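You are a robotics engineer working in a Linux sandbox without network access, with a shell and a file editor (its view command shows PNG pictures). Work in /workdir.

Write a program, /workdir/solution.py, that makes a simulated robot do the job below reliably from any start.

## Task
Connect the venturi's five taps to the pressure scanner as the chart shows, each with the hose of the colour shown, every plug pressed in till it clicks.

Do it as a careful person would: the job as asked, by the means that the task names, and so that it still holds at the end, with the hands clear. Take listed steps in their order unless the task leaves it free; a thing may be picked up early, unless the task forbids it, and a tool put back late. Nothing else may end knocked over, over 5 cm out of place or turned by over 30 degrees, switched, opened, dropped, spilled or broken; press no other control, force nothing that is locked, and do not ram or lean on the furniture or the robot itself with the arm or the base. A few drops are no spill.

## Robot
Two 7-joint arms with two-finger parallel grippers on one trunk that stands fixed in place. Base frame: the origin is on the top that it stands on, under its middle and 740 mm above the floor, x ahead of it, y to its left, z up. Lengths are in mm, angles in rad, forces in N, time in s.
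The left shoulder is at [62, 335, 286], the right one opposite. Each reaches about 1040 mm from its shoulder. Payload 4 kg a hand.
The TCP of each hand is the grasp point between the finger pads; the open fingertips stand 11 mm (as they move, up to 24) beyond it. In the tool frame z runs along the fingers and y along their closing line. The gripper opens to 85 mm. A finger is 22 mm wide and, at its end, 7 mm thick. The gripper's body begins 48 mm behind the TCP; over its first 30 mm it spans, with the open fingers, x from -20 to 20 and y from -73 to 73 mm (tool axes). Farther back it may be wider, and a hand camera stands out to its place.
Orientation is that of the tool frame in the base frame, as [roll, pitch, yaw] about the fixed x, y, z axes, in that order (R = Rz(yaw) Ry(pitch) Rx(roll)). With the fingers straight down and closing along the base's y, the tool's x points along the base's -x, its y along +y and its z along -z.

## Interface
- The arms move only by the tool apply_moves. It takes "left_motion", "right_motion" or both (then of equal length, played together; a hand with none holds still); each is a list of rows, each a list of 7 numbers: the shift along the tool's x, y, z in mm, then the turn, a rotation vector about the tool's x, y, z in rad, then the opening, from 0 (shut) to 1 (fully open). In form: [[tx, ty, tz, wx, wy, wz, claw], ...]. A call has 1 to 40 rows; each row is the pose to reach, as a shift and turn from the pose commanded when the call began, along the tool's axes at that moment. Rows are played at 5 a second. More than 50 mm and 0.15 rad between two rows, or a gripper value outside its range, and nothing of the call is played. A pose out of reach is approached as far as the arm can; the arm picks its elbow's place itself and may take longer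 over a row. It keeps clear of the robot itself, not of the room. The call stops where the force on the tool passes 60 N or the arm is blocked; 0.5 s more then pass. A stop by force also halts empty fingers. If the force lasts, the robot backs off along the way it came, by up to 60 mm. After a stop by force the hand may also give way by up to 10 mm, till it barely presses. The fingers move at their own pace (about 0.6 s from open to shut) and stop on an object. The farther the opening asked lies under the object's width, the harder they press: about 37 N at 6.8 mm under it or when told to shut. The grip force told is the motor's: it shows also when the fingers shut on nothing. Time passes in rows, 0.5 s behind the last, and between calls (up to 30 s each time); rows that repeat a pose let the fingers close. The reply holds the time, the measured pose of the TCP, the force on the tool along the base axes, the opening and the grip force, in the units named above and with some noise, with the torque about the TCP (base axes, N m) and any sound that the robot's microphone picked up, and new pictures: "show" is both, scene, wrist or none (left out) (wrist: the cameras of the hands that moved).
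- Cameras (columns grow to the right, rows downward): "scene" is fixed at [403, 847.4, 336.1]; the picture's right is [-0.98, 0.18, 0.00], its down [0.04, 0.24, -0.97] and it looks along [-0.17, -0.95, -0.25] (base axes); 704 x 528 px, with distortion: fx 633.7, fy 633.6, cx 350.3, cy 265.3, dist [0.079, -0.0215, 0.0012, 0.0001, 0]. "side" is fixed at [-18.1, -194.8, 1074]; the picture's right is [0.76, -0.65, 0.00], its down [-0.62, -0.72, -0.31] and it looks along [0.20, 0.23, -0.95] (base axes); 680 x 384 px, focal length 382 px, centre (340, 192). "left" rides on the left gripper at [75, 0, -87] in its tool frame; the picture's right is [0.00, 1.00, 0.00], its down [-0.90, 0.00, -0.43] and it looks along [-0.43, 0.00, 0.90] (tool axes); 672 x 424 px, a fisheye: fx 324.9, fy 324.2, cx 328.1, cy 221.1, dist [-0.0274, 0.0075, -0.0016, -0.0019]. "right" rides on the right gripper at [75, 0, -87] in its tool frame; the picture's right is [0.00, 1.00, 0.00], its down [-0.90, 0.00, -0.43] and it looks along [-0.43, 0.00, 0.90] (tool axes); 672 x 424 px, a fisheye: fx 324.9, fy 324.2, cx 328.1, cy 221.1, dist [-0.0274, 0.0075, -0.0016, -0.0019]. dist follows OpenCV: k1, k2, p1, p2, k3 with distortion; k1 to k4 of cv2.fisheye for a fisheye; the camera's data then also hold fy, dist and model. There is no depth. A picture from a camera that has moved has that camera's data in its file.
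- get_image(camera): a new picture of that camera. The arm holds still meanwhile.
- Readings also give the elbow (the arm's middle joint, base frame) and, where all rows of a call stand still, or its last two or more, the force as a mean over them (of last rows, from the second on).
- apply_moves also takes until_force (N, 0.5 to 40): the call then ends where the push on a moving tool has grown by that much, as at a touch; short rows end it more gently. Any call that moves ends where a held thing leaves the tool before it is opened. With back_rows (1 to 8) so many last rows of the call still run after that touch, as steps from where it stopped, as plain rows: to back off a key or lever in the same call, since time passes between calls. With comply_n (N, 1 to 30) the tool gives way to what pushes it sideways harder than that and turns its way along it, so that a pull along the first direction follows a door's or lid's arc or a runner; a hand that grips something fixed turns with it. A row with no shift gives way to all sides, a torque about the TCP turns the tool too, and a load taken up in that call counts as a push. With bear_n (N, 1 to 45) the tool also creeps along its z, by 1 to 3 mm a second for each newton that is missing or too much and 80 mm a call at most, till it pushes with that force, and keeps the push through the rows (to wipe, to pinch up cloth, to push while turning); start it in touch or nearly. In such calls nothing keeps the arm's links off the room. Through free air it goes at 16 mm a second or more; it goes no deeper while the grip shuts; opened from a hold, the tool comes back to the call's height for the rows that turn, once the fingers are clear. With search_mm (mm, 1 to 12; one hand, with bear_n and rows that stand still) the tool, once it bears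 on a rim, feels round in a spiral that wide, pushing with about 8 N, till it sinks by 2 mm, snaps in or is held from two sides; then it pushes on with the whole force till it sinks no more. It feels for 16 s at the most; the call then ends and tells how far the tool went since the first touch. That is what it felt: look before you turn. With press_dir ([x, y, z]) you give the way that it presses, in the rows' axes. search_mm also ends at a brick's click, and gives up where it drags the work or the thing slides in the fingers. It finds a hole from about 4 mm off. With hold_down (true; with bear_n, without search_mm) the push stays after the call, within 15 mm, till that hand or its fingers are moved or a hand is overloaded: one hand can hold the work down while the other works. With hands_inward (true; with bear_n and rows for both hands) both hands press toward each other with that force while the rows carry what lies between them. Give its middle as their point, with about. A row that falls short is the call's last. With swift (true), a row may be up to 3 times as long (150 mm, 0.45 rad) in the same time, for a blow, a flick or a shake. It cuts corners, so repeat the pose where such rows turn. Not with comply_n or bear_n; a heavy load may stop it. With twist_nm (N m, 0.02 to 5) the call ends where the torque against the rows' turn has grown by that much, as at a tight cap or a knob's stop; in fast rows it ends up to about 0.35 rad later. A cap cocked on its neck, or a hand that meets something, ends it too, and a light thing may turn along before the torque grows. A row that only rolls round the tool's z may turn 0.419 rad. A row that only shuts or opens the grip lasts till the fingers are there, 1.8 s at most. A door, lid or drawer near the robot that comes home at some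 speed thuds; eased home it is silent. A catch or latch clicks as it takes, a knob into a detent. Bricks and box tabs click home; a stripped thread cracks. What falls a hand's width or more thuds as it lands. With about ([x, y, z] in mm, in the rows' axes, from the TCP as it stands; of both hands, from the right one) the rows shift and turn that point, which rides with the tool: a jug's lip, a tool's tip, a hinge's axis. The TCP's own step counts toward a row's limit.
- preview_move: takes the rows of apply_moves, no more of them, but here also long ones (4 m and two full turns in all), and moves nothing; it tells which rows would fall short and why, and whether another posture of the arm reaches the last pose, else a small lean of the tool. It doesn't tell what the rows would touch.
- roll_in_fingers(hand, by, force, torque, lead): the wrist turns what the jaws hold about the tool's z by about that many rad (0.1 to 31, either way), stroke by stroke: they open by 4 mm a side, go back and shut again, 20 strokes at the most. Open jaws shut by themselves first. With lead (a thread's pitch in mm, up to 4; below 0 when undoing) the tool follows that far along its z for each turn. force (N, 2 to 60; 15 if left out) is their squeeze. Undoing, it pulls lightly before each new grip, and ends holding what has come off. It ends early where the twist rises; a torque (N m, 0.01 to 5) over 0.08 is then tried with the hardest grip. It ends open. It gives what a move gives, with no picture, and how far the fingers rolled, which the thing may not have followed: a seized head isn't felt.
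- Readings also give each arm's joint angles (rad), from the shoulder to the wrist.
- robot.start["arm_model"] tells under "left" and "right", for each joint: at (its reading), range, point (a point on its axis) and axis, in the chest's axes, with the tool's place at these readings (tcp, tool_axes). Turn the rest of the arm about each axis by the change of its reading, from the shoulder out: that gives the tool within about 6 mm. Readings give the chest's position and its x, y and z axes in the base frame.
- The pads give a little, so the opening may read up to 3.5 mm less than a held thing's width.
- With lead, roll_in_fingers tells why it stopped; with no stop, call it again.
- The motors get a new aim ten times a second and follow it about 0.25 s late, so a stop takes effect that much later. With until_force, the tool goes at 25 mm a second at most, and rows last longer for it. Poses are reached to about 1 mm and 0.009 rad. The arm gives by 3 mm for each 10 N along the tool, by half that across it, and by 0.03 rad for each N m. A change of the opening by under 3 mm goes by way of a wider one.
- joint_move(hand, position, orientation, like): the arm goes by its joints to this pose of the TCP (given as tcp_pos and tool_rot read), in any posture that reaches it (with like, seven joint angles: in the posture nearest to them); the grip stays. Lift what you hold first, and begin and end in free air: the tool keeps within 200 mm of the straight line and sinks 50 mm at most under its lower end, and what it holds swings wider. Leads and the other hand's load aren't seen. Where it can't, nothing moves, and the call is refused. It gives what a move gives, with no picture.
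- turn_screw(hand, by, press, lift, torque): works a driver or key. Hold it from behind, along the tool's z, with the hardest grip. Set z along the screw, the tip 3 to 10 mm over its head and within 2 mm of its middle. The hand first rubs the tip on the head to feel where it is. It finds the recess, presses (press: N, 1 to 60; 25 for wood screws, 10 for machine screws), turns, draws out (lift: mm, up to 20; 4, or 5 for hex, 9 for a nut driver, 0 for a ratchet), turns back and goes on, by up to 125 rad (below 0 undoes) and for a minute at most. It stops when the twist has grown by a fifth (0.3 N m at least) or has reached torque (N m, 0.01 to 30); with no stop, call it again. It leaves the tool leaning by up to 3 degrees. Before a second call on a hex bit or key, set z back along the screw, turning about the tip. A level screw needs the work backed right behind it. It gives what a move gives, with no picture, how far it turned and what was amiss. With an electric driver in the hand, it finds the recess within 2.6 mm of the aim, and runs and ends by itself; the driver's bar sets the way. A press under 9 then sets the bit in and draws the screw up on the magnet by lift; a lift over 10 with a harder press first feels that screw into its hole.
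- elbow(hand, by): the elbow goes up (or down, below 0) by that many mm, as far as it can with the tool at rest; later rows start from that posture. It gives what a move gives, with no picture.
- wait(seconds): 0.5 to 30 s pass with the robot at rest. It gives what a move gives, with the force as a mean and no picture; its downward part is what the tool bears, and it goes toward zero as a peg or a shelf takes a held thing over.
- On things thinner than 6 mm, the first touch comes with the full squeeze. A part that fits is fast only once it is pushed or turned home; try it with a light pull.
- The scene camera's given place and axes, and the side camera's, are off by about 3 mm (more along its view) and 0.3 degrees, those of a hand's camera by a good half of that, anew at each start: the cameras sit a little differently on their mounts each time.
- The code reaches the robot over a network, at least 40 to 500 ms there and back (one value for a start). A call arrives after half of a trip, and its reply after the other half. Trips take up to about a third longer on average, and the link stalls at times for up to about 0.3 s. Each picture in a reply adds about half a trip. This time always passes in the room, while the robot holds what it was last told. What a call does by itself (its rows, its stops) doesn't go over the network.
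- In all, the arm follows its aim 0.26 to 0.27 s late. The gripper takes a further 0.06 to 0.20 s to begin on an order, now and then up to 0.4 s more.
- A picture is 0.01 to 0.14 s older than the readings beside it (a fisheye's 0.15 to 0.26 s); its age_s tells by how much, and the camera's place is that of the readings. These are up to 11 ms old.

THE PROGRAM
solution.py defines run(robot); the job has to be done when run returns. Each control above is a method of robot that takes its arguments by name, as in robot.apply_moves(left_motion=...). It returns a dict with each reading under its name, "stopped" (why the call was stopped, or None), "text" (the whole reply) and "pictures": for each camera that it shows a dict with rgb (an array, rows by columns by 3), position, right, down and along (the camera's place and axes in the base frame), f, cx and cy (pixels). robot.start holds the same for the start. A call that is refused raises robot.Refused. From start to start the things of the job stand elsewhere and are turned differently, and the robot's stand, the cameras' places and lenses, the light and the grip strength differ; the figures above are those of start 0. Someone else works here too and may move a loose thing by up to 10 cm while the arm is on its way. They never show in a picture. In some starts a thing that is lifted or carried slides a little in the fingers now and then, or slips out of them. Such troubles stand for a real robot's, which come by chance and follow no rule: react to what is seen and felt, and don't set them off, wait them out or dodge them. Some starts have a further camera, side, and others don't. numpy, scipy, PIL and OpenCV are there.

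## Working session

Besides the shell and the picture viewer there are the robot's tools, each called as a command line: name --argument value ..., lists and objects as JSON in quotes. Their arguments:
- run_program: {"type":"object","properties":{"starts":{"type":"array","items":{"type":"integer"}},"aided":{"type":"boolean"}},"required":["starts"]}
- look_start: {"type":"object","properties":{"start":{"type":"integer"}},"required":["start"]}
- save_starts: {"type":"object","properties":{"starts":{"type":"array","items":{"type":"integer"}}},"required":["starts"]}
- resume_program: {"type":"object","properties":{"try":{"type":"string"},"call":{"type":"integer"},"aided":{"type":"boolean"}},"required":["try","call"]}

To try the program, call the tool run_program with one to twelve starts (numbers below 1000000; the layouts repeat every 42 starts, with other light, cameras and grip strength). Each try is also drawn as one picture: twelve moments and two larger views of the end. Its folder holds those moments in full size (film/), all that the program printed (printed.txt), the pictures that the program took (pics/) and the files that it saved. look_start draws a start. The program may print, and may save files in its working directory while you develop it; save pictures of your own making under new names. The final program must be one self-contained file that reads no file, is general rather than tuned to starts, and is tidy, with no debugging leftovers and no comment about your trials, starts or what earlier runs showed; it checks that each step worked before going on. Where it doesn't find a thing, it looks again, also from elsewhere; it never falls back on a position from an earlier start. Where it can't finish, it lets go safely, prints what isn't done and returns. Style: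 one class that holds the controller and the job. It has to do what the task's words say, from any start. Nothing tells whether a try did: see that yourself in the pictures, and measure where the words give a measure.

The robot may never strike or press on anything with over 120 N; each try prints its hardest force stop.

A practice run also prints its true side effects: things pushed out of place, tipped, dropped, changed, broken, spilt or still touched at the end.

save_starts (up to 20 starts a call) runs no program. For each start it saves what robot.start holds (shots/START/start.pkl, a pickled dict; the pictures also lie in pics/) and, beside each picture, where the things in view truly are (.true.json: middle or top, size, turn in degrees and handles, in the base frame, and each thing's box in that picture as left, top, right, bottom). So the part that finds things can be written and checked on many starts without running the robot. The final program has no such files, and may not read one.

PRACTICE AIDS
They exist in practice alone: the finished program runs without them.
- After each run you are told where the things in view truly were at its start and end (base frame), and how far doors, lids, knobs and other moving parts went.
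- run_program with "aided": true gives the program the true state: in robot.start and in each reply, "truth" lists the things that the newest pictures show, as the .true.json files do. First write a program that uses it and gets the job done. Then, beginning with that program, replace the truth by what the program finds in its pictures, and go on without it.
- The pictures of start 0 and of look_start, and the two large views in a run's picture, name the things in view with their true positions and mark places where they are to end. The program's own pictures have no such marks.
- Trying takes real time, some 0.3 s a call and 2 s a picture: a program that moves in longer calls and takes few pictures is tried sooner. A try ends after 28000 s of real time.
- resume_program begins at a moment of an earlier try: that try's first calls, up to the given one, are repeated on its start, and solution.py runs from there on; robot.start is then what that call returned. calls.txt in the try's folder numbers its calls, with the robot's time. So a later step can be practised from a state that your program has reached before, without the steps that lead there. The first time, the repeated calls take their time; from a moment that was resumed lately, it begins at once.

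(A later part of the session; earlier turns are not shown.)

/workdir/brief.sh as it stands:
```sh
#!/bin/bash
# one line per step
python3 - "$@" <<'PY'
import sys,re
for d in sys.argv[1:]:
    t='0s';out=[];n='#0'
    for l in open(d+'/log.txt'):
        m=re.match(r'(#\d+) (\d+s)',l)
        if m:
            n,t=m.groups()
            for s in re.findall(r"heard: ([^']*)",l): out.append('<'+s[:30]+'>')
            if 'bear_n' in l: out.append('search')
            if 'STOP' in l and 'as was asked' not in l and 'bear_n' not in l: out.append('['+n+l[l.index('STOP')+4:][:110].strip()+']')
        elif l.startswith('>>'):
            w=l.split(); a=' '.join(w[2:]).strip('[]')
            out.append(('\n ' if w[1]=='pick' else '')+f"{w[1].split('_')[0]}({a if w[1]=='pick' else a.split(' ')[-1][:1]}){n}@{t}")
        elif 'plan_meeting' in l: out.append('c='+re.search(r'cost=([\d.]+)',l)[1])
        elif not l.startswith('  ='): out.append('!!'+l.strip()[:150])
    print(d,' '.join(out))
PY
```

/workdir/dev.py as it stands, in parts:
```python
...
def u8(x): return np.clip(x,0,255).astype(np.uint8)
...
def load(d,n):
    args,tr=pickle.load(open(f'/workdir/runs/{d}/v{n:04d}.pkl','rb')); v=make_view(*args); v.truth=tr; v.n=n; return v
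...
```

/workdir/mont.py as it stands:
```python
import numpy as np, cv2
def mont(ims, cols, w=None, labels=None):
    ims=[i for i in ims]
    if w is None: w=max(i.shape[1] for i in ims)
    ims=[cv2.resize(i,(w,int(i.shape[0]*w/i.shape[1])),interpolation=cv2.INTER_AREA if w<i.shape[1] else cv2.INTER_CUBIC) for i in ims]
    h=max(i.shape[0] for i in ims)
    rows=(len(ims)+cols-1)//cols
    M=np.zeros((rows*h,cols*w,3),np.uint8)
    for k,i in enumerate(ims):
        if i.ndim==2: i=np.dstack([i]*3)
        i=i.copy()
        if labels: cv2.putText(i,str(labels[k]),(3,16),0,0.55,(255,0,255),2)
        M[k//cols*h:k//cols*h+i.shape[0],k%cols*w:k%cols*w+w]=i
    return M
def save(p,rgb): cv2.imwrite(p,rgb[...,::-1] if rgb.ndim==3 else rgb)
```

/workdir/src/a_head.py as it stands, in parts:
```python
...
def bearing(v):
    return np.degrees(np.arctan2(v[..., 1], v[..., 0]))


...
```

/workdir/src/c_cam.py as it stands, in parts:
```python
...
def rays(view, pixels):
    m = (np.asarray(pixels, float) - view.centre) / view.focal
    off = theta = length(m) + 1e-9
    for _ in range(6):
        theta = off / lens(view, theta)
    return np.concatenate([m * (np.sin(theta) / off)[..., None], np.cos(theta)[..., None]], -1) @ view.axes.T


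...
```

```bash
cd /workdir && ./brief.sh runs/011_start{7,8,9,10,11,12}
```

```text
runs/011_start7 
 pick(red)#31@75s take(l)#46@104s c=5.42 plug(r)#70@152s press(l)#73@160s search <snap> press(r)#78@177s <snap> search withdraw()#89@200s 
 pick(white)#91@204s take(r)#108@244s c=6.34 plug(w)#123@268s press(l)#126@275s search <snap> press(r)#131@300s <snap> search withdraw()#137@312s 
 pick(yellow)#139@315s take(l)#158@358s c=6.59 plug(y)#177@391s press(l)#180@399s search <snap> press(r)#185@424s <snap> withdraw()#191@437s 
 pick(green)#193@441s take(l)#213@487s c=1.74 !!REFUSED joint_move it found no way there; nothing moved [0.717, 0.304, -0.374, 1.768, -1.087, -0.279, 0.45] [0.691, 0.256, -0.0, 1.634, -0.161, 0.694, plug(g)#240@536s press(l)#243@544s <snap> press(r)#247@553s <snap> withdraw()#253@566s 
 pick(blue)#255@570s take(r)#269@597s c=2.77 plug(b)#287@625s press(l)#290@631s <snap> press(r)#294@640s search <snap> withdraw()#301@671s inspect()#303@674s !!END ['red', 'white', 'yellow', 'green', 'blue'] 10 711.8 1566
runs/011_start8 
 pick(red)#31@72s take(r)#44@93s c=5.83 !!REFUSED joint_move it found no way there; nothing moved [0.984, 0.494, -0.15, 1.543, 1.005, 0.25, 1.353] [1.681, 0.519, 0.752, 1.577, 1.81, -0.66, 0.3 !!REFUSED joint_move it found no way there; nothing moved [0.984, 0.494, -0.15, 1.543, 1.005, 0.25, 1.353] [1.419, 0.513, 0.522, 1.585, 1.542, -0.379, 0 !!REFUSED joint_move it found no way there; nothing moved [0.984, 0.494, -0.15, 1.543, 1.005, 0.25, 1.353] [1.636, 0.523, 0.858, 1.607, 1.81, -0.694, 0. plug(r)#72@142s press(l)#75@149s <snap> press(r)#79@157s <snap> search withdraw()#85@177s 
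 pick(white)#87@180s take(l)#107@228s c=1.75 plug(w)#126@263s press(l)#129@270s <snap> search press(r)#133@281s <snap> search withdraw()#139@292s 
 pick(yellow)#141@295s take(l)#158@330s c=0.35 plug(y)#172@348s let(l)#172@348s take(r)#176@353s c=5.73 plug(y)#192@380s press(l)#195@387s <snap> press(r)#199@395s <snap> search withdraw()#205@407s 
 pick(green)#207@410s take(l)#225@447s c=1.30 !!REFUSED joint_move it found no way there; nothing moved [0.593, 0.412, -0.482, 1.651, -1.154, -0.241, 0.407] [0.418, 0.431, -0.247, 1.439, -0.412, 0.8 plug(g)#257@489s press(l)#260@496s <snap> search press(r)#264@518s <snap> search withdraw()#270@535s 
 pick(blue)#272@538s take(l)#288@570s c=0.38 plug(b)#306@596s let(l)#306@596s take(r)#310@601s c=1.60 plug(b)#331@632s press(l)#334@638s <snap> search press(r)#338@657s <snap> search withdraw()#344@674s inspect()#346@677s !!END ['red', 'white', 'yellow', 'green', 'blue'] 10 714.0 1675
runs/011_start9 
 pick(red)#29@64s take(l)#47@100s c=3.62 plug(r)#63@124s press(l)#66@131s search <snap> press(r)#71@156s <snap> search withdraw()#77@174s 
 pick(white)#79@178s take(r)#93@203s c=3.20 plug(w)#111@228s press(l)#114@234s search <snap> press(r)#119@260s <snap> search withdraw()#125@285s 
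 pick(yellow)#127@288s take(r)#143@320s c=2.72 plug(y)#167@357s press(l)#170@364s search <snap> press(r)#175@389s <snap> search withdraw()#181@401s 
 pick(blue)#183@404s take(r)#198@432s c=3.08 plug(b)#218@458s press(l)#221@464s search <snap> press(r)#226@489s <snap> withdraw()#232@501s 
 pick(green)#234@504s take(l)#251@542s c=2.46 plug(g)#273@579s press(l)#276@587s search <snap> press(r)#281@612s <snap> search withdraw()#287@629s inspect()#289@632s !!END ['red', 'white', 'yellow', 'blue', 'green'] 10 662.3 1547
runs/011_start10 
 pick(red)#33@79s [#43stopped (left hand): the force on the tool passed its limit at 85 N (the readings are from after the stop); t] !!red hose: the left arm was stopped on its way withdraw()#43@107s 
 pick(red)#43@107s [#52stopped (left hand): the force on the tool passed its limit at 67 N (the readings are from after the stop); t] !!red hose: the left arm was stopped on its way withdraw()#52@129s 
 pick(red)#52@129s take(l)#70@168s c=5.25 plug(r)#87@195s press(l)#90@203s <snap> search press(r)#94@211s <snap> search withdraw()#105@247s 
 pick(white)#107@250s take(l)#124@287s c=0.33 plug(w)#139@309s let(l)#139@309s take(r)#143@315s c=1.42 !!white hose: no clear way for the left arm withdraw()#149@330s take(r)#150@334s c=1.04 plug(w)#166@360s press(l)#169@366s search search search <snap> press(r)#186@422s <snap> search withdraw()#192@434s 
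 pick(yellow)#194@437s take(r)#215@490s c=5.29 plug(y)#234@517s press(l)#237@524s search <snap> press(r)#242@550s <snap> search withdraw()#248@573s 
 pick(green)#250@577s take(l)#267@617s c=1.33 !!REFUSED joint_move it found no way there; nothing moved [0.953, 0.456, -0.527, 1.637, -1.7, -0.74, 0.07] [0.778, 0.423, -0.336, 1.558, -1.333, 0.25, - !!REFUSED joint_move it found no way there; nothing moved [0.846, 0.412, -0.363, 1.587, -1.241, -0.255, 0.005] [0.758, 0.367, -0.175, 1.529, -0.811, 0.5 !!REFUSED joint_move it found no way there; nothing moved [0.846, 0.412, -0.363, 1.587, -1.241, -0.255, 0.005] [0.729, 0.501, -0.181, 1.293, -0.793, 0.5 plug(g)#298@664s press(l)#301@672s search <snap> press(r)#306@698s <snap> search withdraw()#312@716s 
 pick(blue)#314@719s take(l)#330@753s c=5.08 plug(b)#349@785s press(l)#352@790s <snap> search press(r)#356@807s search <snap> withdraw()#363@837s inspect()#365@840s !!END ['red', 'white', 'yellow', 'green', 'blue'] 10 871.9 1991
runs/011_start11 
 pick(yellow)#31@77s take(r)#46@107s c=2.18 plug(y)#66@144s press(l)#69@152s <snap> search press(r)#73@173s <snap> search withdraw()#79@194s 
 pick(blue)#81@197s take(r)#100@244s c=0.75 plug(b)#121@280s press(l)#124@287s <snap> search press(r)#128@304s <snap> search withdraw()#134@330s 
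 pick(white)#136@333s take(r)#155@382s c=2.24 plug(w)#175@428s press(l)#178@435s <snap> search press(r)#182@444s <snap> search withdraw()#188@457s 
 pick(red)#190@462s take(l)#208@503s c=5.75 plug(r)#227@543s press(l)#230@550s search <snap> press(r)#235@576s <snap> search withdraw()#241@598s 
 pick(green)#243@601s take(l)#262@650s c=0.67 plug(g)#281@679s let(l)#281@679s take(r)#285@685s c=1.19 plug(g)#305@728s press(l)#308@736s search <snap> press(r)#313@754s <snap> search withdraw()#319@777s inspect()#321@781s 
 pick(yellow)#335@814s !!yellow hose: the fingers missed the plug withdraw()#347@840s 
 pick(yellow)#349@843s !!yellow hose: no plug was found that a hand can take withdraw()#370@889s 
 pick(yellow)#370@889s !!yellow hose: no plug was found that a hand can take withdraw()#390@930s 
 pick(yellow)#390@930s <pop, pop, pop, pop> 
 pick(yellow)#420@992s !!yellow hose: the plug is no longer where it was withdraw()#443@1040s <thud> 
 pick(yellow)#446@1044s !!yellow hose: no plug was found that a hand can take withdraw()#467@1084s 
 pick(yellow)#467@1084s !!Traceback (most recent call last): !!File "solution.py", line 1496, in run !!try: job.run() !!~~~~~~~^^ !!File "solution.py", line 1418, in run !!self.connect(colour) !!~~~~~~~~~~~~^^^^^^^^ !!File "solution.py", line 1371, in connect !!self.pick(colour) !!~~~~~~~~~^^^^^^^^ !!File "solution.py", line 1457, in g !!r = f(*a, **k) !!File "solution.py", line 1205, in pick !!plan = self.find_hose(colour) !!File "solution.py", line 1166, in find_hose !!view = self.view_from(hand, np.array([x, y, 440]), [x, y, 0]) !!File "solution.py", line 924, in view_from !!self.travel(hand, q[clear], costs[clear]) !!~~~~~~~~~~~^^^^^^^^^^^^^^^^^^^^^^^^^^^^^^ !!File "solution.py", line 894, in travel !!if all(self.swing(hand, q) for q in steps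): !!~~~^^^^^^^^^^^^^^^^^^^^^^^^^^^^^^^^^^^^ !!File "solution.py", line 894, in <genexpr> !!if all(self.swing(hand, q) for q in steps): !!~~~~~~~~~~^^^^^^^^^ !!File "solution.py", line 903, in swing !!stopped = self.call("joint_move", hand=hand, position=place.tolist(), like=q.tolist(), !!orientation=Rotation.from_matrix(axes).as_euler("xyz").tolist()) !!File "solution.py", line 1470, in call !!if self.reading['clock'] - self.robot.start['clock'] > SIM_CAP or time.time() - T0 > REAL_CAP: raise SystemError('cap') !!^^^^^^^^^^^^^^^^^^^^^^^^ !!SystemError: cap !!END ['blue', 'white', 'red'] 6 1101.0 2288
runs/011_start12 
 pick(red)#30@71s take(l)#47@106s c=5.15 !!REFUSED joint_move it found no way there; nothing moved [0.82, 0.614, -0.489, 1.403, -1.506, -0.579, 0.405] [0.708, 0.557, -0.325, 1.405, -1.163, 0.25 !!REFUSED joint_move it found no way there; nothing moved [0.82, 0.614, -0.489, 1.403, -1.506, -0.579, 0.405] [0.572, 0.49, -0.366, 1.481, -1.222, 0.25, !!REFUSED joint_move it found no way there; nothing moved [0.82, 0.614, -0.489, 1.403, -1.506, -0.579, 0.405] [0.475, 0.351, -0.244, 1.611, -1.035, 0.30 plug(r)#73@159s press(l)#76@166s <snap> search press(r)#80@183s <snap> search withdraw()#86@195s 
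 pick(white)#88@198s take(l)#105@234s c=2.38 plug(w)#125@274s press(l)#128@281s <snap> search press(r)#132@288s <snap> search withdraw()#138@308s 
 pick(yellow)#140@312s take(l)#158@352s c=6.92 plug(y)#179@388s press(l)#182@394s search <snap> press(r)#187@420s <snap> search withdraw()#193@443s 
 pick(green)#195@447s !!green hose: no clear way for the right arm withdraw()#197@452s 
 pick(green)#197@452s !!green hose: no clear way for the right arm withdraw()#197@452s 
 pick(green)#197@452s !!green hose: no clear way for the right arm withdraw()#197@452s 
 pick(green)#197@452s !!green hose: no clear way for the right arm withdraw()#197@452s 
 pick(green)#197@452s !!green hose: no clear way for the right arm withdraw()#197@452s 
 pick(green)#197@452s !!green hose: no clear way for the right arm withdraw()#197@452s 
 pick(blue)#197@452s !!blue hose: no clear way for the right arm withdraw()#197@452s 
 pick(blue)#197@452s !!blue hose: no clear way for the right arm withdraw()#197@452s 
 pick(blue)#197@452s !!blue hose: no clear way for the right arm withdraw()#197@452s 
 pick(blue)#197@452s !!blue hose: no clear way for the right arm withdraw()#197@452s 
 pick(blue)#197@452s !!blue hose: no clear way for the right arm withdraw()#197@452s 
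 pick(blue)#197@452s !!blue hose: no clear way for the right arm withdraw()#197@452s inspect()#197@452s !!Traceback (most recent call last): !!File "solution.py", line 1496, in run !!try: job.run() !!~~~~~~~^^ !!File "solution.py", line 1419, in run !!self.inspect() !!~~~~~~~~~~~~^^ !!File "solution.py", line 1457, in g !!r = f(*a, **k) !!File "solution.py", line 1393, in inspect !!self.park("right") !!~~~~~~~~~^^^^^^^^^ !!File "solution.py", line 934, in park !!self.travel(hand, q, 4 * shortfall(joint_room(arm, q), 0.4)) !!~~~~~~~~~~~^^^^^^^^^^^^^^^^^^^^^^^^^^^^^^^^^^^^^^^^^^^^^^^^^ !!File "solution.py", line 889, in travel !!corners, chosen = self.route(hand, goals[best], costs[best], floor) !!~~~~~~~~~~^^^^^^^^^^^^^^^^^^^^^^^^^^^^^^^^^^^^^^^ !!File "solution.py", line 880, in route !!raise RuntimeError(f"no clear way for the {hand} arm") !!RuntimeError: no clear way for the right arm !!END ['red', 'white', 'yellow'] 6 452.1 1159
```

```bash
cd /workdir && python3 - <<'E'
s=open('brief.sh').read()
s=s.replace("elif not l.startswith('  ='): out.append('!!'+l.strip()[:150])","elif l.startswith('REFUSED'): out.append('REFUSED')\n        elif not l.startswith((' ','Traceback')): out.append('!!'+l.strip()[:150])")
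open('brief.sh','w').write(s)
E
cat dev.py; grep -n -A32 '^>> pick' runs/011_start10/log.txt | head -48 | cut -c1-330; sed -n 36,56p runs/011_start10/calls.txt | cut -c1-400
```

```text
import glob,pickle,json,sys,time
for f in sorted(glob.glob('/workdir/src/[a-l]_*.py')): exec(compile(open(f).read(),f,'exec'))
from mont import *
np.set_printoptions(precision=2,suppress=True,linewidth=170)
def views(d): return [make_view(v['pic'],v['hand'],np.zeros(6),np.ones(3),v['tools'],v['body']) for v in pickle.load(open(d+'/views.pkl','rb'))]
def u8(x): return np.clip(x,0,255).astype(np.uint8)
def truth(i):
    T={}
    for f in glob.glob(f'/workdir/shots/{i}/pics/000_*.true.json'):
        for t in json.load(open(f))['things']: T[(t['name'],tuple(t['centre']))]=t
    return list(T.values())
def load(d,n):
    args,tr=pickle.load(open(f'/workdir/runs/{d}/v{n:04d}.pkl','rb')); v=make_view(*args); v.truth=tr; v.n=n; return v
def calls(d):
    out=[]
    with open(f'/workdir/runs/{d}/vision.pkl','rb') as f:
        while 1:
            try: out.append(pickle.load(f))
            except EOFError: return out
def nums(a): return [x[1] for x in (a if isinstance(a,list) else [a])]
def crop(v,c,mm=40,size=200,img=None,marks=()):
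    p=project(v,c); r=mm/length(c-v.place)*v.focal[0]; k=size/(2*r)
    M=np.array([[k,0,size/2-k*p[0]],[0,k,size/2-k*p[1]]])
    im=cv2.warpAffine(u8(v.rgb)[...,::-1] if img is None else img,M,(size,size),flags=cv2.INTER_CUBIC)
    if im.ndim==2: im=np.dstack([im]*3)
    for pts,col in marks:
        for q in pts.reshape(-1,2): cv2.circle(im,np.clip((q*k+M[:,2])*16,-1e5,1e5).astype(int).tolist(),14,col,-1,cv2.LINE_AA,4)
    return im
def tplugs(v,colour): return [t for t in v.truth if t['name']==colour+' hose plug']
def true_grip(views,col,hand,near=None):
    p,R=views[0].tools[hand][:2]
    ts=[t for v in views for t in tplugs(v,col) if length(p-t['centre'])<50]
    if not ts: return None
    t=ts[0]; c=(t['centre']-p)@R; s=np.arange(-180,180,.5); loc=np.c_[np.sin(np.radians(s)),0*s,np.cos(np.radians(s))]; ax=loc@R.T
    hose=[h for v in views for h in v.truth if h['name']==col+' pressure hose']
    k=np.array(hose[0]['corners'],float); k=k[np.abs(length(k-t['centre'])-26).argmin()]
    e=np.abs(angle(ax,-UP)-t['tilt'])+0.1*angle(ax,t['centre']-k)
    i=e.argmin(); return Record(centre=c-6*loc[i],axis=loc[i],slant=s[i],tilt=t['tilt'],raw=c)
33:>> pick [red]
34-#35 84s joint r [323.3  61.1 311.5] F[ 0. -0. -0.] w85.2   
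35-#36 87s joint r [ 292.4 -119.7  336. ] F[-0.  0. -0.] w85.2   
36-#37 88s wait   
37-  = lying_plugs [{hand=right n=38} red] -> [{centre=[ 131.63 -135.35    7.97] axis=[-1.   -0.02 -0.  ] score=0.90} {centre=[ 348.53 -131.56    7.98] axis=[ 1.    0.02 -0.  ] score=0.87}] (0.2s)
38-  = finger_room [{hand=right n=38} {centre=[ 131.63 -135.35    7.97] axis=[-1.   -0.02 -0.  ] score=0.90}] -> [25.00 11.87] (0.0s)
39-  = finger_room [{hand=right n=38} {centre=[ 348.53 -131.56    7.98] axis=[ 1.    0.02 -0.  ] score=0.87}] -> [40.00 0.00] (0.0s)
40-  = plan_pick [[{centre=[ 131.63 -135.35    7.97] axis=[-1.   -0.02 -0.  ] score=0.90 opening=25.00 cost=11.87} {centre=[ 348.53 -131.56    7.98] axis=[ 1.    0.02 -0.  ] score=0.87 opening=40.00 cost=0.00}]] -> {plug={centre=[ 348.53 -131.56    7.98] axis=[ 1.    0.02 -0.  ] score=0.87 opening=40.00 cost=0.00} hand=left grip
41-#39 93s joint r [ 686.3 -139.2  496. ] F[ 0. -0. -0.] w85.2   
42-#40 97s joint r [ 685.1 -220.1  525.3] F[ 1. -0. -0.] w85.2   
43-#41 101s joint r [ 329.7 -511.3  380. ] F[ 1. -0. -0.] w85.2   
44-#42 105s joint l [642.7 138.4 365.9] F[ 1. -0.  1.] w85.3   
45-#43 107s joint l [660.3  36.1 375.1] F[-21.  39.   5.] w86.6  STOP stopped (left hand): the force on the tool passed its limit at 85 N (the readings are from after the stop); the commanded pose is now the measured one ['stops so far: 1, the hardest at 85 N']
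46-red hose: the left arm was stopped on its way
47->> withdraw []
48:>> pick [red]
49-#44 110s joint l [590.9 279.9 362.2] F[ 0. -0.  0.] w85.3   ['stops so far: 1, the hardest at 85 N']
50-#45 112s joint l [329.5 511.5 379.6] F[ 0.  1. -0.] w85.3   ['stops so far: 1, the hardest at 85 N']
51-#46 116s joint r [ 317.9 -350.1  375.7] F[ 1.  0. -1.] w85.2   ['stops so far: 1, the hardest at 85 N']
52-#47 118s joint r [ 266.8 -213.4  336. ] F[-1.  0.  0.] w85.2   ['stops so far: 1, the hardest at 85 N']
53-#48 120s wait   ['stops so far: 1, the hardest at 85 N']
54-  = lying_plugs [{hand=right n=49} red] -> [{centre=[ 347.83 -130.41    7.98] axis=[1.   0.01 0.  ] score=0.94} {centre=[ 131.08 -134.42    7.97] axis=[-1.   -0.03 -0.  ] score=0.88}] (0.2s)
55-  = finger_room [{hand=right n=49} {centre=[ 347.83 -130.41    7.98] axis=[1.   0.01 0.  ] score=0.94}] -> [40.00 0.00] (0.0s)
56-  = finger_room [{hand=right n=49} {centre=[ 131.08 -134.42    7.97] axis=[-1.   -0.03 -0.  ] score=0.88}] -> [25.00 11.96] (0.0s)
57-  = plan_pick [[{centre=[ 347.83 -130.41    7.98] axis=[1.   0.01 0.  ] score=0.94 opening=40.00 cost=4.00} {centre=[ 131.08 -134.42    7.97] axis=[-1.   -0.03 -0.  ] score=0.88 opening=25.00 cost=11.96}]] -> {plug={centre=[ 347.83 -130.41    7.98] axis=[1.   0.01 0.  ] score=0.94 opening=40.00 cost=4.00} hand=left grip={cent
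58-#50 123s joint r [ 329.9 -511.9  379.9] F[-0.  0. -0.] w85.2   ['stops so far: 1, the hardest at 85 N']
59-#51 126s joint l [641.2 137.6 363.7] F[ 0. -1. -1.] w85.3   ['stops so far: 1, the hardest at 85 N']
60-#52 129s joint l [660.7  25.  368. ] F[-5.  1.  0.] w85.5  STOP stopped (left hand): the force on the tool passed its limit at 67 N (the readings are from after the stop); the commanded pose is now the measured one ['stops so far: 2, the hardest at 85 N']
61-red hose: the left arm was stopped on its way
62->> withdraw []
63:>> pick [red]
64-#53 132s joint l [596.1 275.4 358.8] F[ 0.  1. -0.] w85.3   ['stops so far: 2, the hardest at 85 N']
65-#54 135s joint l [329.5 511.8 380. ] F[ 0. -0. -0.] w85.3   ['stops so far: 2, the hardest at 85 N']
66-#55 138s joint r [ 255.2 -206.1  336.9] F[-1.  0.  1.] w85.2   ['stops so far: 2, the hardest at 85 N']
67-#56 139s wait   ['stops so far: 2, the hardest at 85 N']
68-  = lying_plugs [{hand=right n=57} red] -> [{centre=[ 347.93 -130.6     7.99] axis=[1.   0.01 0.  ] score=0.89} {centre=[ 131.19 -134.33    7.97] axis=[-1.   -0.02 -0.01] score=0.89}] (0.3s)
69-  = finger_room [{hand=right n=57} {centre=[ 347.93 -130.6     7.99] axis=[1.   0.01 0.  ] score=0.89}] -> [40.00 0.00] (0.0s)
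70-  = finger_room [{hand=right n=57} {centre=[ 131.19 -134.33    7.97] axis=[-1.   -0.02 -0.01] score=0.89}] -> [25.00 11.84] (0.0s)
71-  = plan_pick [[{centre=[ 347.93 -130.6     7.99] axis=[1.   0.01 0.  ] score=0.89 opening=40.00 cost=8.00} {centre=[ 131.19 -134.33    7.97] axis=[-1.   -0.02 -0.01] score=0.89 opening=25.00 cost=11.84}]] -> {plug={centre=[ 347.93 -130.6     7.99] axis=[1.   0.01 0.  ] score=0.89 opening=40.00 cost=8.00} hand=left grip={cent
72-#58 142s joint r [ 330.  -511.9  379.8] F[-1.  0.  1.] w85.2   ['stops so far: 2, the hardest at 85 N']
73-#59 145s joint l [413.9 437.4 323.1] F[-0.  0.  0.] w85.3   ['stops so far: 2, the hardest at 85 N']
74-#60 149s joint l [483.6 296.4 277.5] F[-1.  1.  0.] w85.3   ['stops so far: 2, the hardest at 85 N']
75-#61 152s joint l [476.8  84.8 229.8] F[-0.  0.  0.] w85.3   ['stops so far: 2, the hardest at 85 N']
76-#62 156s joint l [ 329.5 -130.8  164.9] F[-0.  0. -1.] w85.3   ['stops so far: 2, the hardest at 85 N']
77-  = plug_near [{hand=left n=63} red {centre=[ 347.93 -130.6     7.99] axis=[1.   0.01 0.  ] score=0.89 opening=40.00 cost=8.00}] -> {centre=[ 347.79 -131.41    7.66] axis=[1.   0.02 0.  ] score=0.92} (0.1s)
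78-  = finger_room [{hand=left n=63} {centre=[ 347.79 -131.41    7.66] axis=[1.   0.02 0.  ] score=0.92}] -> [40.00 0.00] (0.0s)
79-#64 158s apply l [ 328.7 -131.3   85. ] F[ 0. -1. -1.] w85.3   ['stops so far: 2, the hardest at 85 N']
80-  = plug_near [{hand=left n=65} red {centre=[ 347.79 -131.41    7.66] axis=[1.   0.02 0.  ] score=0.92}] -> {centre=[ 347.76 -131.96    7.6 ] axis=[1.   0.02 0.01] score=0.93} (0.1s)
36 87.4 s joint_move
37 88.5 s wait
38 88.7 s get_image
39 93.2 s joint_move
40 97.2 s joint_move
41 101.2 s joint_move
42 104.8 s joint_move
43 106.8 s joint_move
44 109.5 s joint_move
45 112.5 s joint_move
46 115.6 s joint_move
47 118.5 s joint_move
48 119.7 s wait
49 119.8 s get_image
50 122.8 s joint_move
51 126.5 s joint_move
52 128.8 s joint_move
53 131.7 s joint_move
54 134.7 s joint_move
55 138.0 s joint_move
56 139.2 s wait
```

View /workdir/runs/011_start10/film.png

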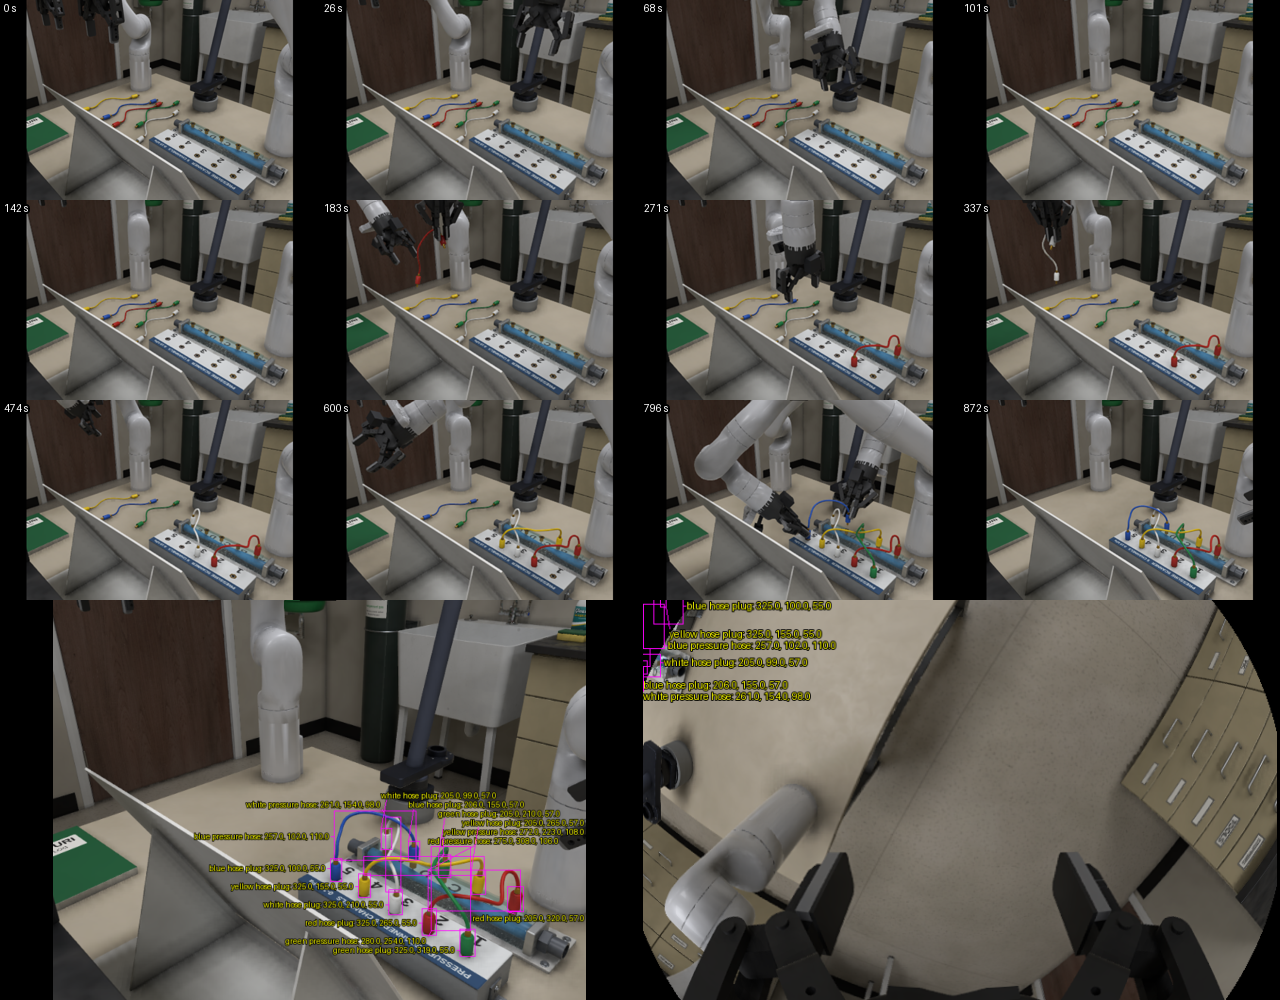

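```bash
cd /workdir && ls runs/011_start10/pics | head -20; ls runs/011_start10/film shots/10/pics; cat show.py mont.py; python3 - <<'E'
from dev import *
import glob
for f in sorted(glob.glob('runs/011_start10/v0*.pkl'))[:8]:
    v=load('011_start10',int(f[-8:-4])); print(v.n,v.hand,v.place,v.axes[:,2]); 
    for t in v.truth:
        if 'hose' not in t['name'] or 'chart' in t['name']: print('   ',t['name'],t['centre'],t.get('size'),t.get('yaw'))
E
```

```text
000_left.json
000_left.png
000_right.json
000_right.png
000_scene.json
000_scene.png
000_side.json
000_side.png
012_left.json
012_left.png
016_left.json
016_left.png
024_left.json
024_left.png
030_left.json
030_left.png
039_right.json
039_right.png
045_right.json
045_right.png
runs/011_start10/film:
00_0s.png
01_26s.png
02_68s.png
03_101s.png
04_142s.png
05_183s.png
06_271s.png
07_337s.png
08_474s.png
09_600s.png
10_796s.png
11_872s.png

shots/10/pics:
000_left.json
000_left.png
000_left.true.json
000_right.json
000_right.png
000_right.true.json
000_scene.json
000_scene.png
000_scene.true.json
000_side.json
000_side.png
000_side.true.json
import sys,glob,cv2
from mont import *
# usage: show.py rundir cols width name1 name2 ...
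d,cols,w=sys.argv[1],int(sys.argv[2]),int(sys.argv[3])
fs=[]
for n in sys.argv[4:]: fs+=sorted(glob.glob(f'{d}/{n}*.png'))+sorted(glob.glob(f'{d}/{n}*.jpg'))
cv2.imwrite('tmp/a.png',mont([cv2.imread(f) for f in fs],cols,w,[f.split('/')[-1][:-4] for f in fs]))
import numpy as np, cv2
def mont(ims, cols, w=None, labels=None):
    ims=[i for i in ims]
    if w is None: w=max(i.shape[1] for i in ims)
    ims=[cv2.resize(i,(w,int(i.shape[0]*w/i.shape[1])),interpolation=cv2.INTER_AREA if w<i.shape[1] else cv2.INTER_CUBIC) for i in ims]
    h=max(i.shape[0] for i in ims)
    rows=(len(ims)+cols-1)//cols
    M=np.zeros((rows*h,cols*w,3),np.uint8)
    for k,i in enumerate(ims):
        if i.ndim==2: i=np.dstack([i]*3)
        i=i.copy()
        if labels: cv2.putText(i,str(labels[k]),(3,16),0,0.55,(255,0,255),2)
        M[k//cols*h:k//cols*h+i.shape[0],k%cols*w:k%cols*w+w]=i
    return M
def save(p,rgb): cv2.imwrite(p,rgb[...,::-1] if rgb.ndim==3 else rgb)
9 left [328.47 168.54 449.28] [ 0.37 -0.04 -0.93]
    hose chart [542.0, 166.0, 133.0] [420.0, 193.0, 265.0] -90.0
12 left [290.01 189.11 429.96] [-0.18 -0.06 -0.98]
    hose chart [542.0, 166.0, 133.0] [420.0, 193.0, 265.0] -90.0
18 left [307.57 370.7  324.18] [-0.3  -0.55 -0.78]
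    hose chart [542.0, 166.0, 133.0] [420.0, 193.0, 265.0] -90.0
23 left [236.6  100.91 299.54] [ 0.28  0.42 -0.87]
    hose chart [542.0, 166.0, 133.0] [420.0, 193.0, 265.0] -90.0
29 right [263.92  80.99 297.93] [-0.17  0.42 -0.89]
    hose chart [542.0, 166.0, 133.0] [420.0, 193.0, 265.0] -90.0
34 right [198.42 254.94 322.1 ] [ 0.41 -0.17 -0.9 ]
    hose chart [542.0, 166.0, 133.0] [420.0, 193.0, 265.0] -90.0
38 right [ 289.76 -168.58  440.54] [ 0.01  0.18 -0.98]
    cell thumb nut [325.0, 665.0, 8.0] [27.0, 27.0, 15.0] -90.0
49 right [ 288.6  -169.14  440.44] [-0.08 -0.16 -0.98]
    cell thumb nut [325.0, 665.0, 8.0] [27.0, 27.0, 15.0] -90.0
```

```bash
cd /workdir && python3 - <<'E'
from dev import *
ims=[u8(load('011_start10',n).rgb)[...,::-1] for n in (9,34)]+[cv2.imread('shots/10/pics/000_side.png'),cv2.imread('shots/10/pics/000_scene.png'),cv2.imread('shots/10/pics/000_left.png'),cv2.imread('shots/10/pics/000_right.png')]
cv2.imwrite('tmp/a.png',mont(ims,2,672))
E
```

```text
(no output)
```

View /workdir/tmp/a.png

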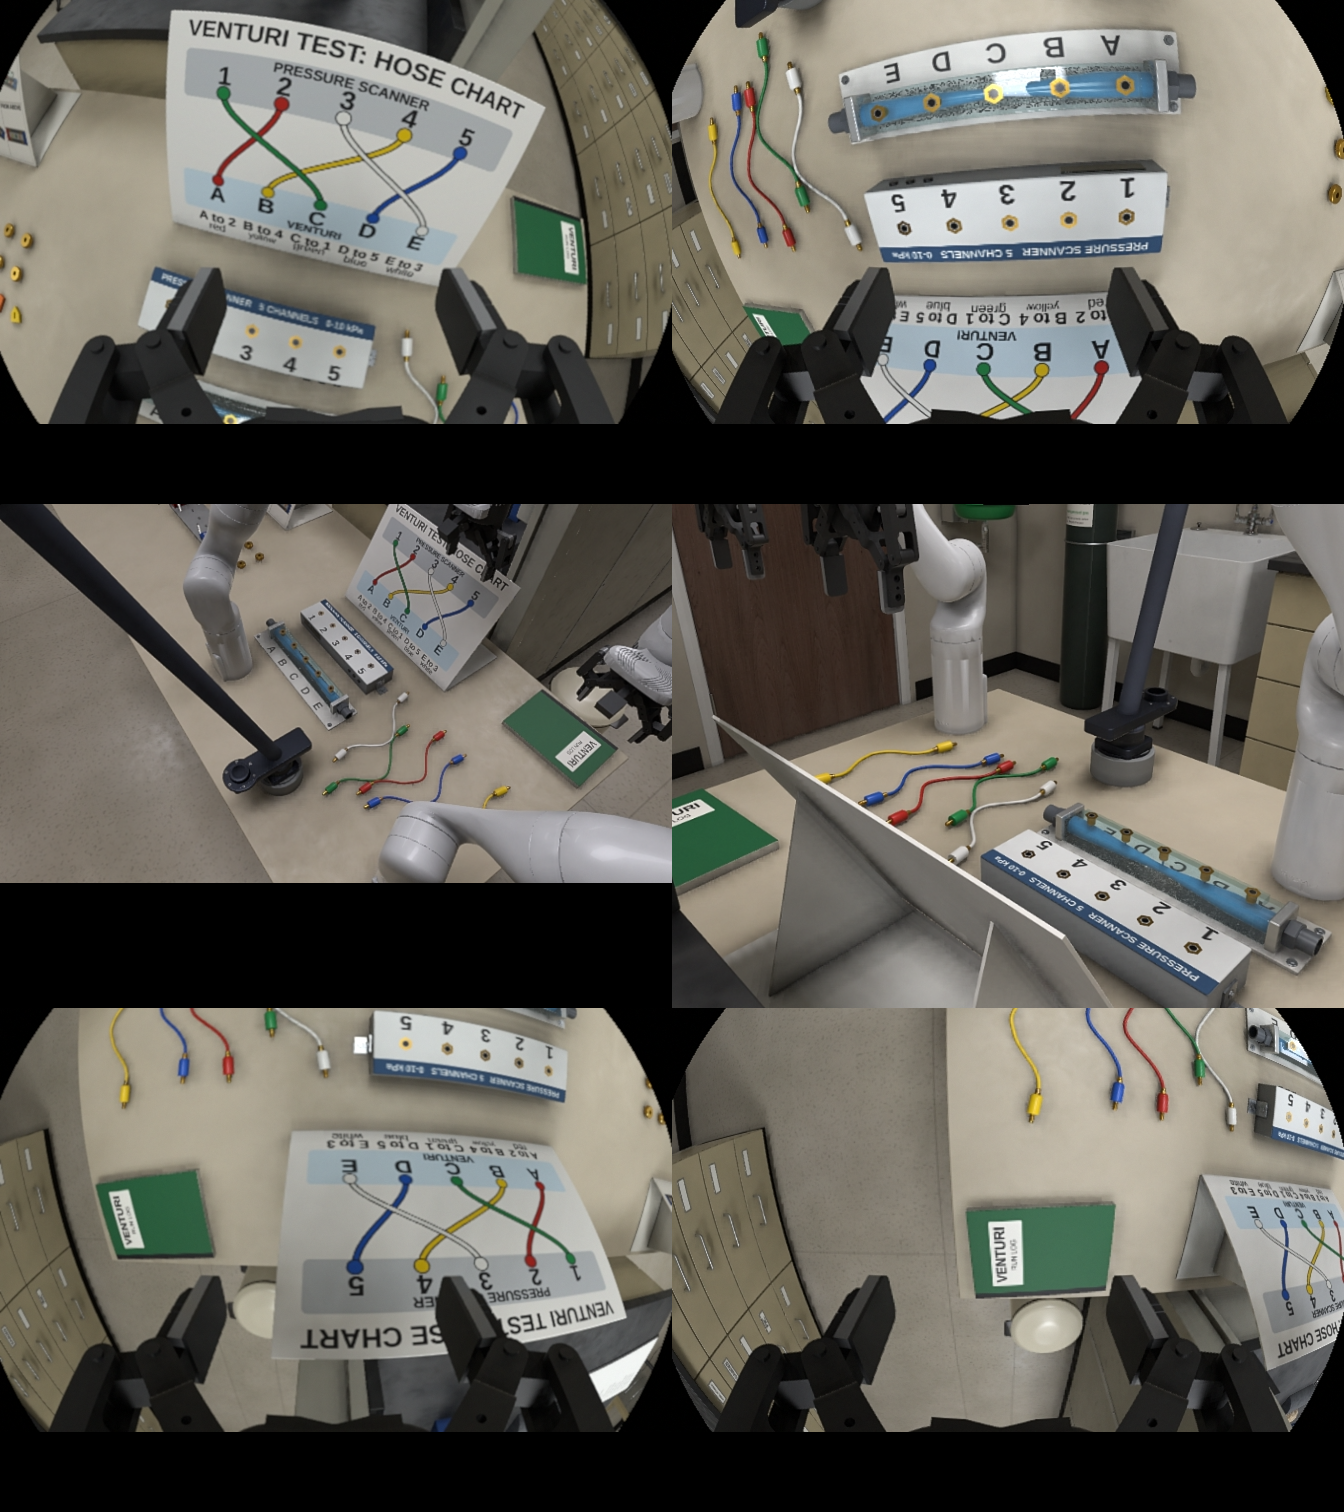

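```bash
cd /workdir && python3 - <<'E'
from dev import *
v=load('011_start10',9)
def hit(v,px,z):
    r=rays(v,px); return v.place+r*(z-v.place[2])/r[2]
for px in ((45,37),(165,42)): print('counter',[hit(v,px,z).round() for z in (120,160,180)])
print('bench edge',hit(v,(165,97),0),hit(v,(80,88),0), hit(v,(520,192),0))
for px in ((455,58),(470,65),(500,5),(525,5)):
    r=rays(v,px); print('post bearing',px,bearing(r),[ (v.place+r*(x-v.place[0])/r[0]).round() for x in (680,700,720)])
for i in range(28):
    try: s=pickle.load(open(f'shots/{i}/start.pkl','rb'))
    except: continue
    print(i,np.round(s['left_tcp_pos']),np.round(s['right_tcp_pos']),end='; ')
E
```

```text
counter [array([732., 882., 120.]), array([683., 795., 160.]), array([658., 752., 180.])]
counter [array([703., 489., 120.]), array([658., 450., 160.]), array([635., 431., 180.])]
bench edge [675.82 507.35   0.  ] [675.36 759.98   0.  ] [ 669.52 -210.36    0.  ]
post bearing (455, 58) -18.89312238322959 [array([680.,  48., 219.]), array([700.,  41., 205.]), array([720.,  35., 192.])]
post bearing (470, 65) -22.11277922903219 [array([680.,  26., 217.]), array([700.,  18., 204.]), array([720.,   9., 191.])]
post bearing (500, 5) -21.173336749326662 [array([680.,  32., 318.]), array([700.,  25., 310.]), array([720.,  17., 303.])]
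post bearing (525, 5) -24.713775785027153 [array([680.,   7., 334.]), array([700.,  -2., 327.]), array([720., -12., 320.])]
0 [541.  48. 283.] [ 403. -480.  286.]; 1 [535. -95. 268.] [ 416. -470.  344.]; 2 [459.  19. 365.] [ 454. -369.  277.]; 3 [538.  79. 303.] [ 494. -543.  281.]; 4 [456. -63. 365.] [ 416. -546.  351.]; 5 [457. -52. 365.] [ 440. -464.  351.]; 6 [459. -27. 365.] [ 460. -454.  349.]; 7 [459. -35. 365.] [ 424. -509.  307.]; 8 [458. -36. 365.] [ 514. -530.  260.]; 9 [456. -60. 365.] [ 388. -502.  352.]; 10 [460.   7. 365.] [ 415. -351.  334.]; 11 [457. -49. 365.] [ 372. -499.  350.]; 12 [542.  47. 292.] [ 479. -402.  360.]; 13 [544.   3. 280.] [ 436. -512.  288.]; 14 [458.  34. 365.] [ 476. -460.  343.]; 15 [460.  -9. 365.] [ 513. -503.  310.]; 16 [460.   2. 365.] [ 475. -522.  261.]; 17 [460.  13. 365.] [ 424. -446.  361.]; 18 [455. -68. 365.] [ 375. -554.  365.]; 19 [455. -62. 365.] [ 427. -482.  311.]; 20 [459. -32. 365.] [ 495. -580.  285.]; 21 [454. -75. 355.] [ 459. -627.  265.]; 22 [455. -67. 365.] [ 391. -456.  330.]; 23 [460. -13. 365.] [ 421. -537.  311.]; 24 [459. -31. 365.] [ 403. -365.  326.]; 25 [458.  40. 365.] [ 425. -461.  355.]; 26 [458. -35. 365.] [ 379. -520.  310.]; 27 [460.   9. 366.] [ 450. -603.  288.]; 
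```

```bash
cd /workdir && grep -n -A28 '^>> pick \[white' runs/011_start2/log.txt | head -32 | cut -c1-520;  grep -n -A24 '^>> pick \[green' runs/011_start2/log.txt | head -26 | cut -c1-520
```

```text
136:>> pick [white]
137-#113 257s joint l [330.1 510.9 379.6] F[ 0.  0. -0.] w85.3   
138-#114 261s joint r [ 282.6 -119.1  331. ] F[ 0. -0.  0.] w85.1   
139-#115 262s wait   
140-  = lying_plugs [{hand=right n=116} white] -> [{centre=[400.99 -60.     7.94] axis=[ 0.96 -0.26 -0.  ] score=0.75} {centre=[190.92  -2.47   7.95] axis=[-0.96  0.28 -0.01] score=0.72}] (0.5s)
141-  = finger_room [{hand=right n=116} {centre=[400.99 -60.     7.94] axis=[ 0.96 -0.26 -0.  ] score=0.75}] -> [25.00 11.96] (0.0s)
142-  = finger_room [{hand=right n=116} {centre=[190.92  -2.47   7.95] axis=[-0.96  0.28 -0.01] score=0.72}] -> [25.00 12.00] (0.0s)
143-  = plan_pick [[{centre=[400.99 -60.     7.94] axis=[ 0.96 -0.26 -0.  ] score=0.75 opening=25.00 cost=11.96} {centre=[190.92  -2.47   7.95] axis=[-0.96  0.28 -0.01] score=0.72 opening=25.00 cost=12.05}]] -> {plug={centre=[400.99 -60.     7.94] axis=[ 0.96 -0.26 -0.  ] score=0.75 opening=25.00 cost=11.96} hand=right grip={centre=[-0.63  0.   25.05] axis=[0.67 0.   0.74]} lean=[0. 0. 1.] costs=[15.27 13.   12.76 12.68 13.16 15.69 13.38 13.1  14.33]} (0.2s)
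144-#117 265s joint r [388.8 -63.4 337.1] F[-1.  0.  0.] w85.1   
145-#118 267s wait   
146-  = lying_plugs [{hand=right n=119} white] -> [{centre=[400.69 -60.34   7.97] axis=[ 0.97 -0.26 -0.  ] score=0.81}] (0.5s)
147-  = finger_room [{hand=right n=119} {centre=[400.69 -60.34   7.97] axis=[ 0.97 -0.26 -0.  ] score=0.81}] -> [25.00 11.94] (0.0s)
148-  = plan_pick [[{centre=[400.69 -60.34   7.97] axis=[ 0.97 -0.26 -0.  ] score=0.81 opening=25.00 cost=11.94}]] -> {plug={centre=[400.69 -60.34   7.97] axis=[ 0.97 -0.26 -0.  ] score=0.81 opening=25.00 cost=11.94} hand=right grip={centre=[-0.63  0.   25.05] axis=[0.67 0.   0.74]} lean=[0. 0. 1.] costs=[13.01 12.75 12.67 13.1  15.79 13.39 13.1  14.38]} (0.1s)
149-#120 270s joint r [201.8 -14.9 336.9] F[-1.  0.  0.] w85.1   
150-#121 272s wait   
151-  = lying_plugs [{hand=right n=122} white] -> [{centre=[400.74 -60.26   7.92] axis=[ 0.97 -0.26 -0.01] score=0.80} {centre=[190.73  -3.16   7.94] axis=[-0.96  0.28 -0.  ] score=0.75}] (0.5s)
152-  = finger_room [{hand=right n=122} {centre=[400.74 -60.26   7.92] axis=[ 0.97 -0.26 -0.01] score=0.80}] -> [25.00 11.95] (0.0s)
153-  = finger_room [{hand=right n=122} {centre=[190.73  -3.16   7.94] axis=[-0.96  0.28 -0.  ] score=0.75}] -> [25.00 12.00] (0.0s)
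154-  = plan_pick [[{centre=[400.74 -60.26   7.92] axis=[ 0.97 -0.26 -0.01] score=0.80 opening=25.00 cost=11.95} {centre=[190.73  -3.16   7.94] axis=[-0.96  0.28 -0.  ] score=0.75 opening=25.00 cost=12.00}]] -> {plug={centre=[400.74 -60.26   7.92] axis=[ 0.97 -0.26 -0.01] score=0.80 opening=25.00 cost=11.95} hand=left grip={centre=[-0.63  0.   25.05] axis=[0.67 0.   0.74]} lean=[0. 0. 1.] costs=[12.69 13.62 12.78 12.82 12.94 14.77 14.   14.84 13.22]} (0.2s)
155-#123 276s joint r [257.3   2.1 316.7] F[ 0.  0. -0.] w85.1   
156-#124 279s joint r [316.7   5.3 321.3] F[-0. -0.  0.] w85.1   
157-#125 283s joint r [376.  185.1 325.1] F[-0.  1. -0.] w85.1   
158-#126 287s joint r [383.4 -56.  165.2] F[ 0.  1. -0.] w85.1   
159-  = plug_near [{hand=right n=127} white {centre=[400.69 -60.34   7.97] axis=[ 0.97 -0.26 -0.  ] score=0.81 opening=25.00 cost=11.94}] -> {centre=[400.42 -59.48   7.36] axis=[ 0.97 -0.26 -0.01] score=0.82} (0.1s)
160-  = finger_room [{hand=right n=127} {centre=[400.42 -59.48   7.36] axis=[ 0.97 -0.26 -0.01] score=0.82}] -> [25.00 12.00] (0.0s)
161-#128 289s apply r [385.4 -53.7  84.1] F[1. 0. 0.] w85.1   
162-  = plug_near [{hand=right n=129} white {centre=[400.42 -59.48   7.36] axis=[ 0.97 -0.26 -0.01] score=0.82}] -> {centre=[400.54 -59.15   7.43] axis=[ 0.97 -0.26 -0.01] score=0.87} (0.1s)
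163-  = finger_room [{hand=right n=129} {centre=[400.54 -59.15   7.43] axis=[ 0.97 -0.26 -0.01] score=0.87}] -> [25.00 11.94] (0.0s)
164-#130 291s apply r [383.7 -54.6  48.9] F[ 1. -1.  0.] w25.0   
--
172:>> pick [white]
173-#136 304s joint r [ 327.7 -129.3  335.8] F[-0. -0. -1.] w85.4   
424:>> pick [green]
425-#294 623s joint l [329.3 511.7 380.5] F[ 0. -0. -1.] w84.6   
426-#295 626s joint r [343.7 -69.5 309.5] F[-1. -1. -1.] w85.2   
427-#296 630s joint r [ 247.4 -195.7  336.6] F[ 0. -0.  0.] w85.2   
428-#297 631s wait   
429-  = lying_plugs [{hand=right n=298} green] -> [{centre=[188.41  14.91   7.96] axis=[-0.95  0.3  -0.01] score=0.78} {centre=[394.99 -41.85   7.96] axis=[ 0.98 -0.22 -0.  ] score=0.75}] (0.3s)
430-  = finger_room [{hand=right n=298} {centre=[188.41  14.91   7.96] axis=[-0.95  0.3  -0.01] score=0.78}] -> [25.00 11.99] (0.0s)
431-  = finger_room [{hand=right n=298} {centre=[394.99 -41.85   7.96] axis=[ 0.98 -0.22 -0.  ] score=0.75}] -> [25.00 11.93] (0.0s)
432-  = plan_pick [[{centre=[188.41  14.91   7.96] axis=[-0.95  0.3  -0.01] score=0.78 opening=25.00 cost=11.99} {centre=[394.99 -41.85   7.96] axis=[ 0.98 -0.22 -0.  ] score=0.75 opening=25.00 cost=11.93}]] -> {plug={centre=[394.99 -41.85   7.96] axis=[ 0.98 -0.22 -0.  ] score=0.75 opening=25.00 cost=11.93} hand=right grip={centre=[-0.63  0.   25.05] axis=[0.67 0.   0.74]} lean=[0. 0. 1.] costs=[15.18 12.89 12.66 12.61 13.15 15.62 13.38 12.98 13.85]} (0.2s)
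433-#299 634s joint r [ 356.4 -133.8  336.2] F[ 0.  1. -0.] w85.2   
434-#300 635s wait   
435-  = lying_plugs [{hand=right n=301} green] -> [{centre=[395.02 -41.55   7.97] axis=[ 0.97 -0.23 -0.  ] score=0.79} {centre=[188.78  15.6    7.98] axis=[-0.95  0.3  -0.01] score=0.76}] (0.3s)
436-  = finger_room [{hand=right n=301} {centre=[395.02 -41.55   7.97] axis=[ 0.97 -0.23 -0.  ] score=0.79}] -> [25.00 12.01] (0.0s)
437-  = finger_room [{hand=right n=301} {centre=[188.78  15.6    7.98] axis=[-0.95  0.3  -0.01] score=0.76}] -> [25.00 11.99] (0.0s)
438-  = plan_pick [[{centre=[395.02 -41.55   7.97] axis=[ 0.97 -0.23 -0.  ] score=0.79 opening=25.00 cost=12.01} {centre=[188.78  15.6    7.98] axis=[-0.95  0.3  -0.01] score=0.76 opening=25.00 cost=11.99}]] -> {plug={centre=[395.02 -41.55   7.97] axis=[ 0.97 -0.23 -0.  ] score=0.79 opening=25.00 cost=12.01} hand=right grip={centre=[-0.63  0.   25.05] axis=[0.67 0.   0.74]} lean=[0. 0. 1.] costs=[14.99 12.97 12.74 12.69 13.27 15.47 13.53 13.07 13.94]} (0.2s)
439-#302 640s joint r [325.8 157.5 286. ] F[ 0. -1. -1.] w85.2   
440-#303 645s joint r [377.2 -38.1 165.5] F[-1.  0.  0.] w85.2   
441-  = plug_near [{hand=right n=304} green {centre=[394.99 -41.85   7.96] axis=[ 0.98 -0.22 -0.  ] score=0.75 opening=25.00 cost=11.93}] -> {centre=[394.42 -41.84   7.68] axis=[ 0.97 -0.23  0.01] score=0.88} (0.1s)
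442-  = finger_room [{hand=right n=304} {centre=[394.42 -41.84   7.68] axis=[ 0.97 -0.23  0.01] score=0.88}] -> [25.00 11.85] (0.0s)
443-#305 647s apply r [377.4 -36.8  85.7] F[-1.  0.  0.] w85.2   
444-  = plug_near [{hand=right n=306} green {centre=[394.42 -41.84   7.68] axis=[ 0.97 -0.23  0.01] score=0.88}] -> {centre=[394.2  -41.61   7.55] axis=[ 0.97 -0.23  0.01] score=0.90} (0.1s)
445-  = finger_room [{hand=right n=306} {centre=[394.2  -41.61   7.55] axis=[ 0.97 -0.23  0.01] score=0.90}] -> [25.00 12.00] (0.0s)
446-#307 649s apply r [377.2 -38.1  49.4] F[ 1. -0.  0.] w25.1   
447-#308 652s apply r [375.6 -37.   32.3] F[ 0. -0.  3.] w25.1 {'until_force': 8} STOP stopped in row 8 (right hand): the force on the tool changed by as much as was asked; the commanded pose now lies on the row's line, as far along as the tool go 
448-#309 653s apply r [375.4 -37.2  32.3] F[-1.  0.  2.] w25.1   
--
```

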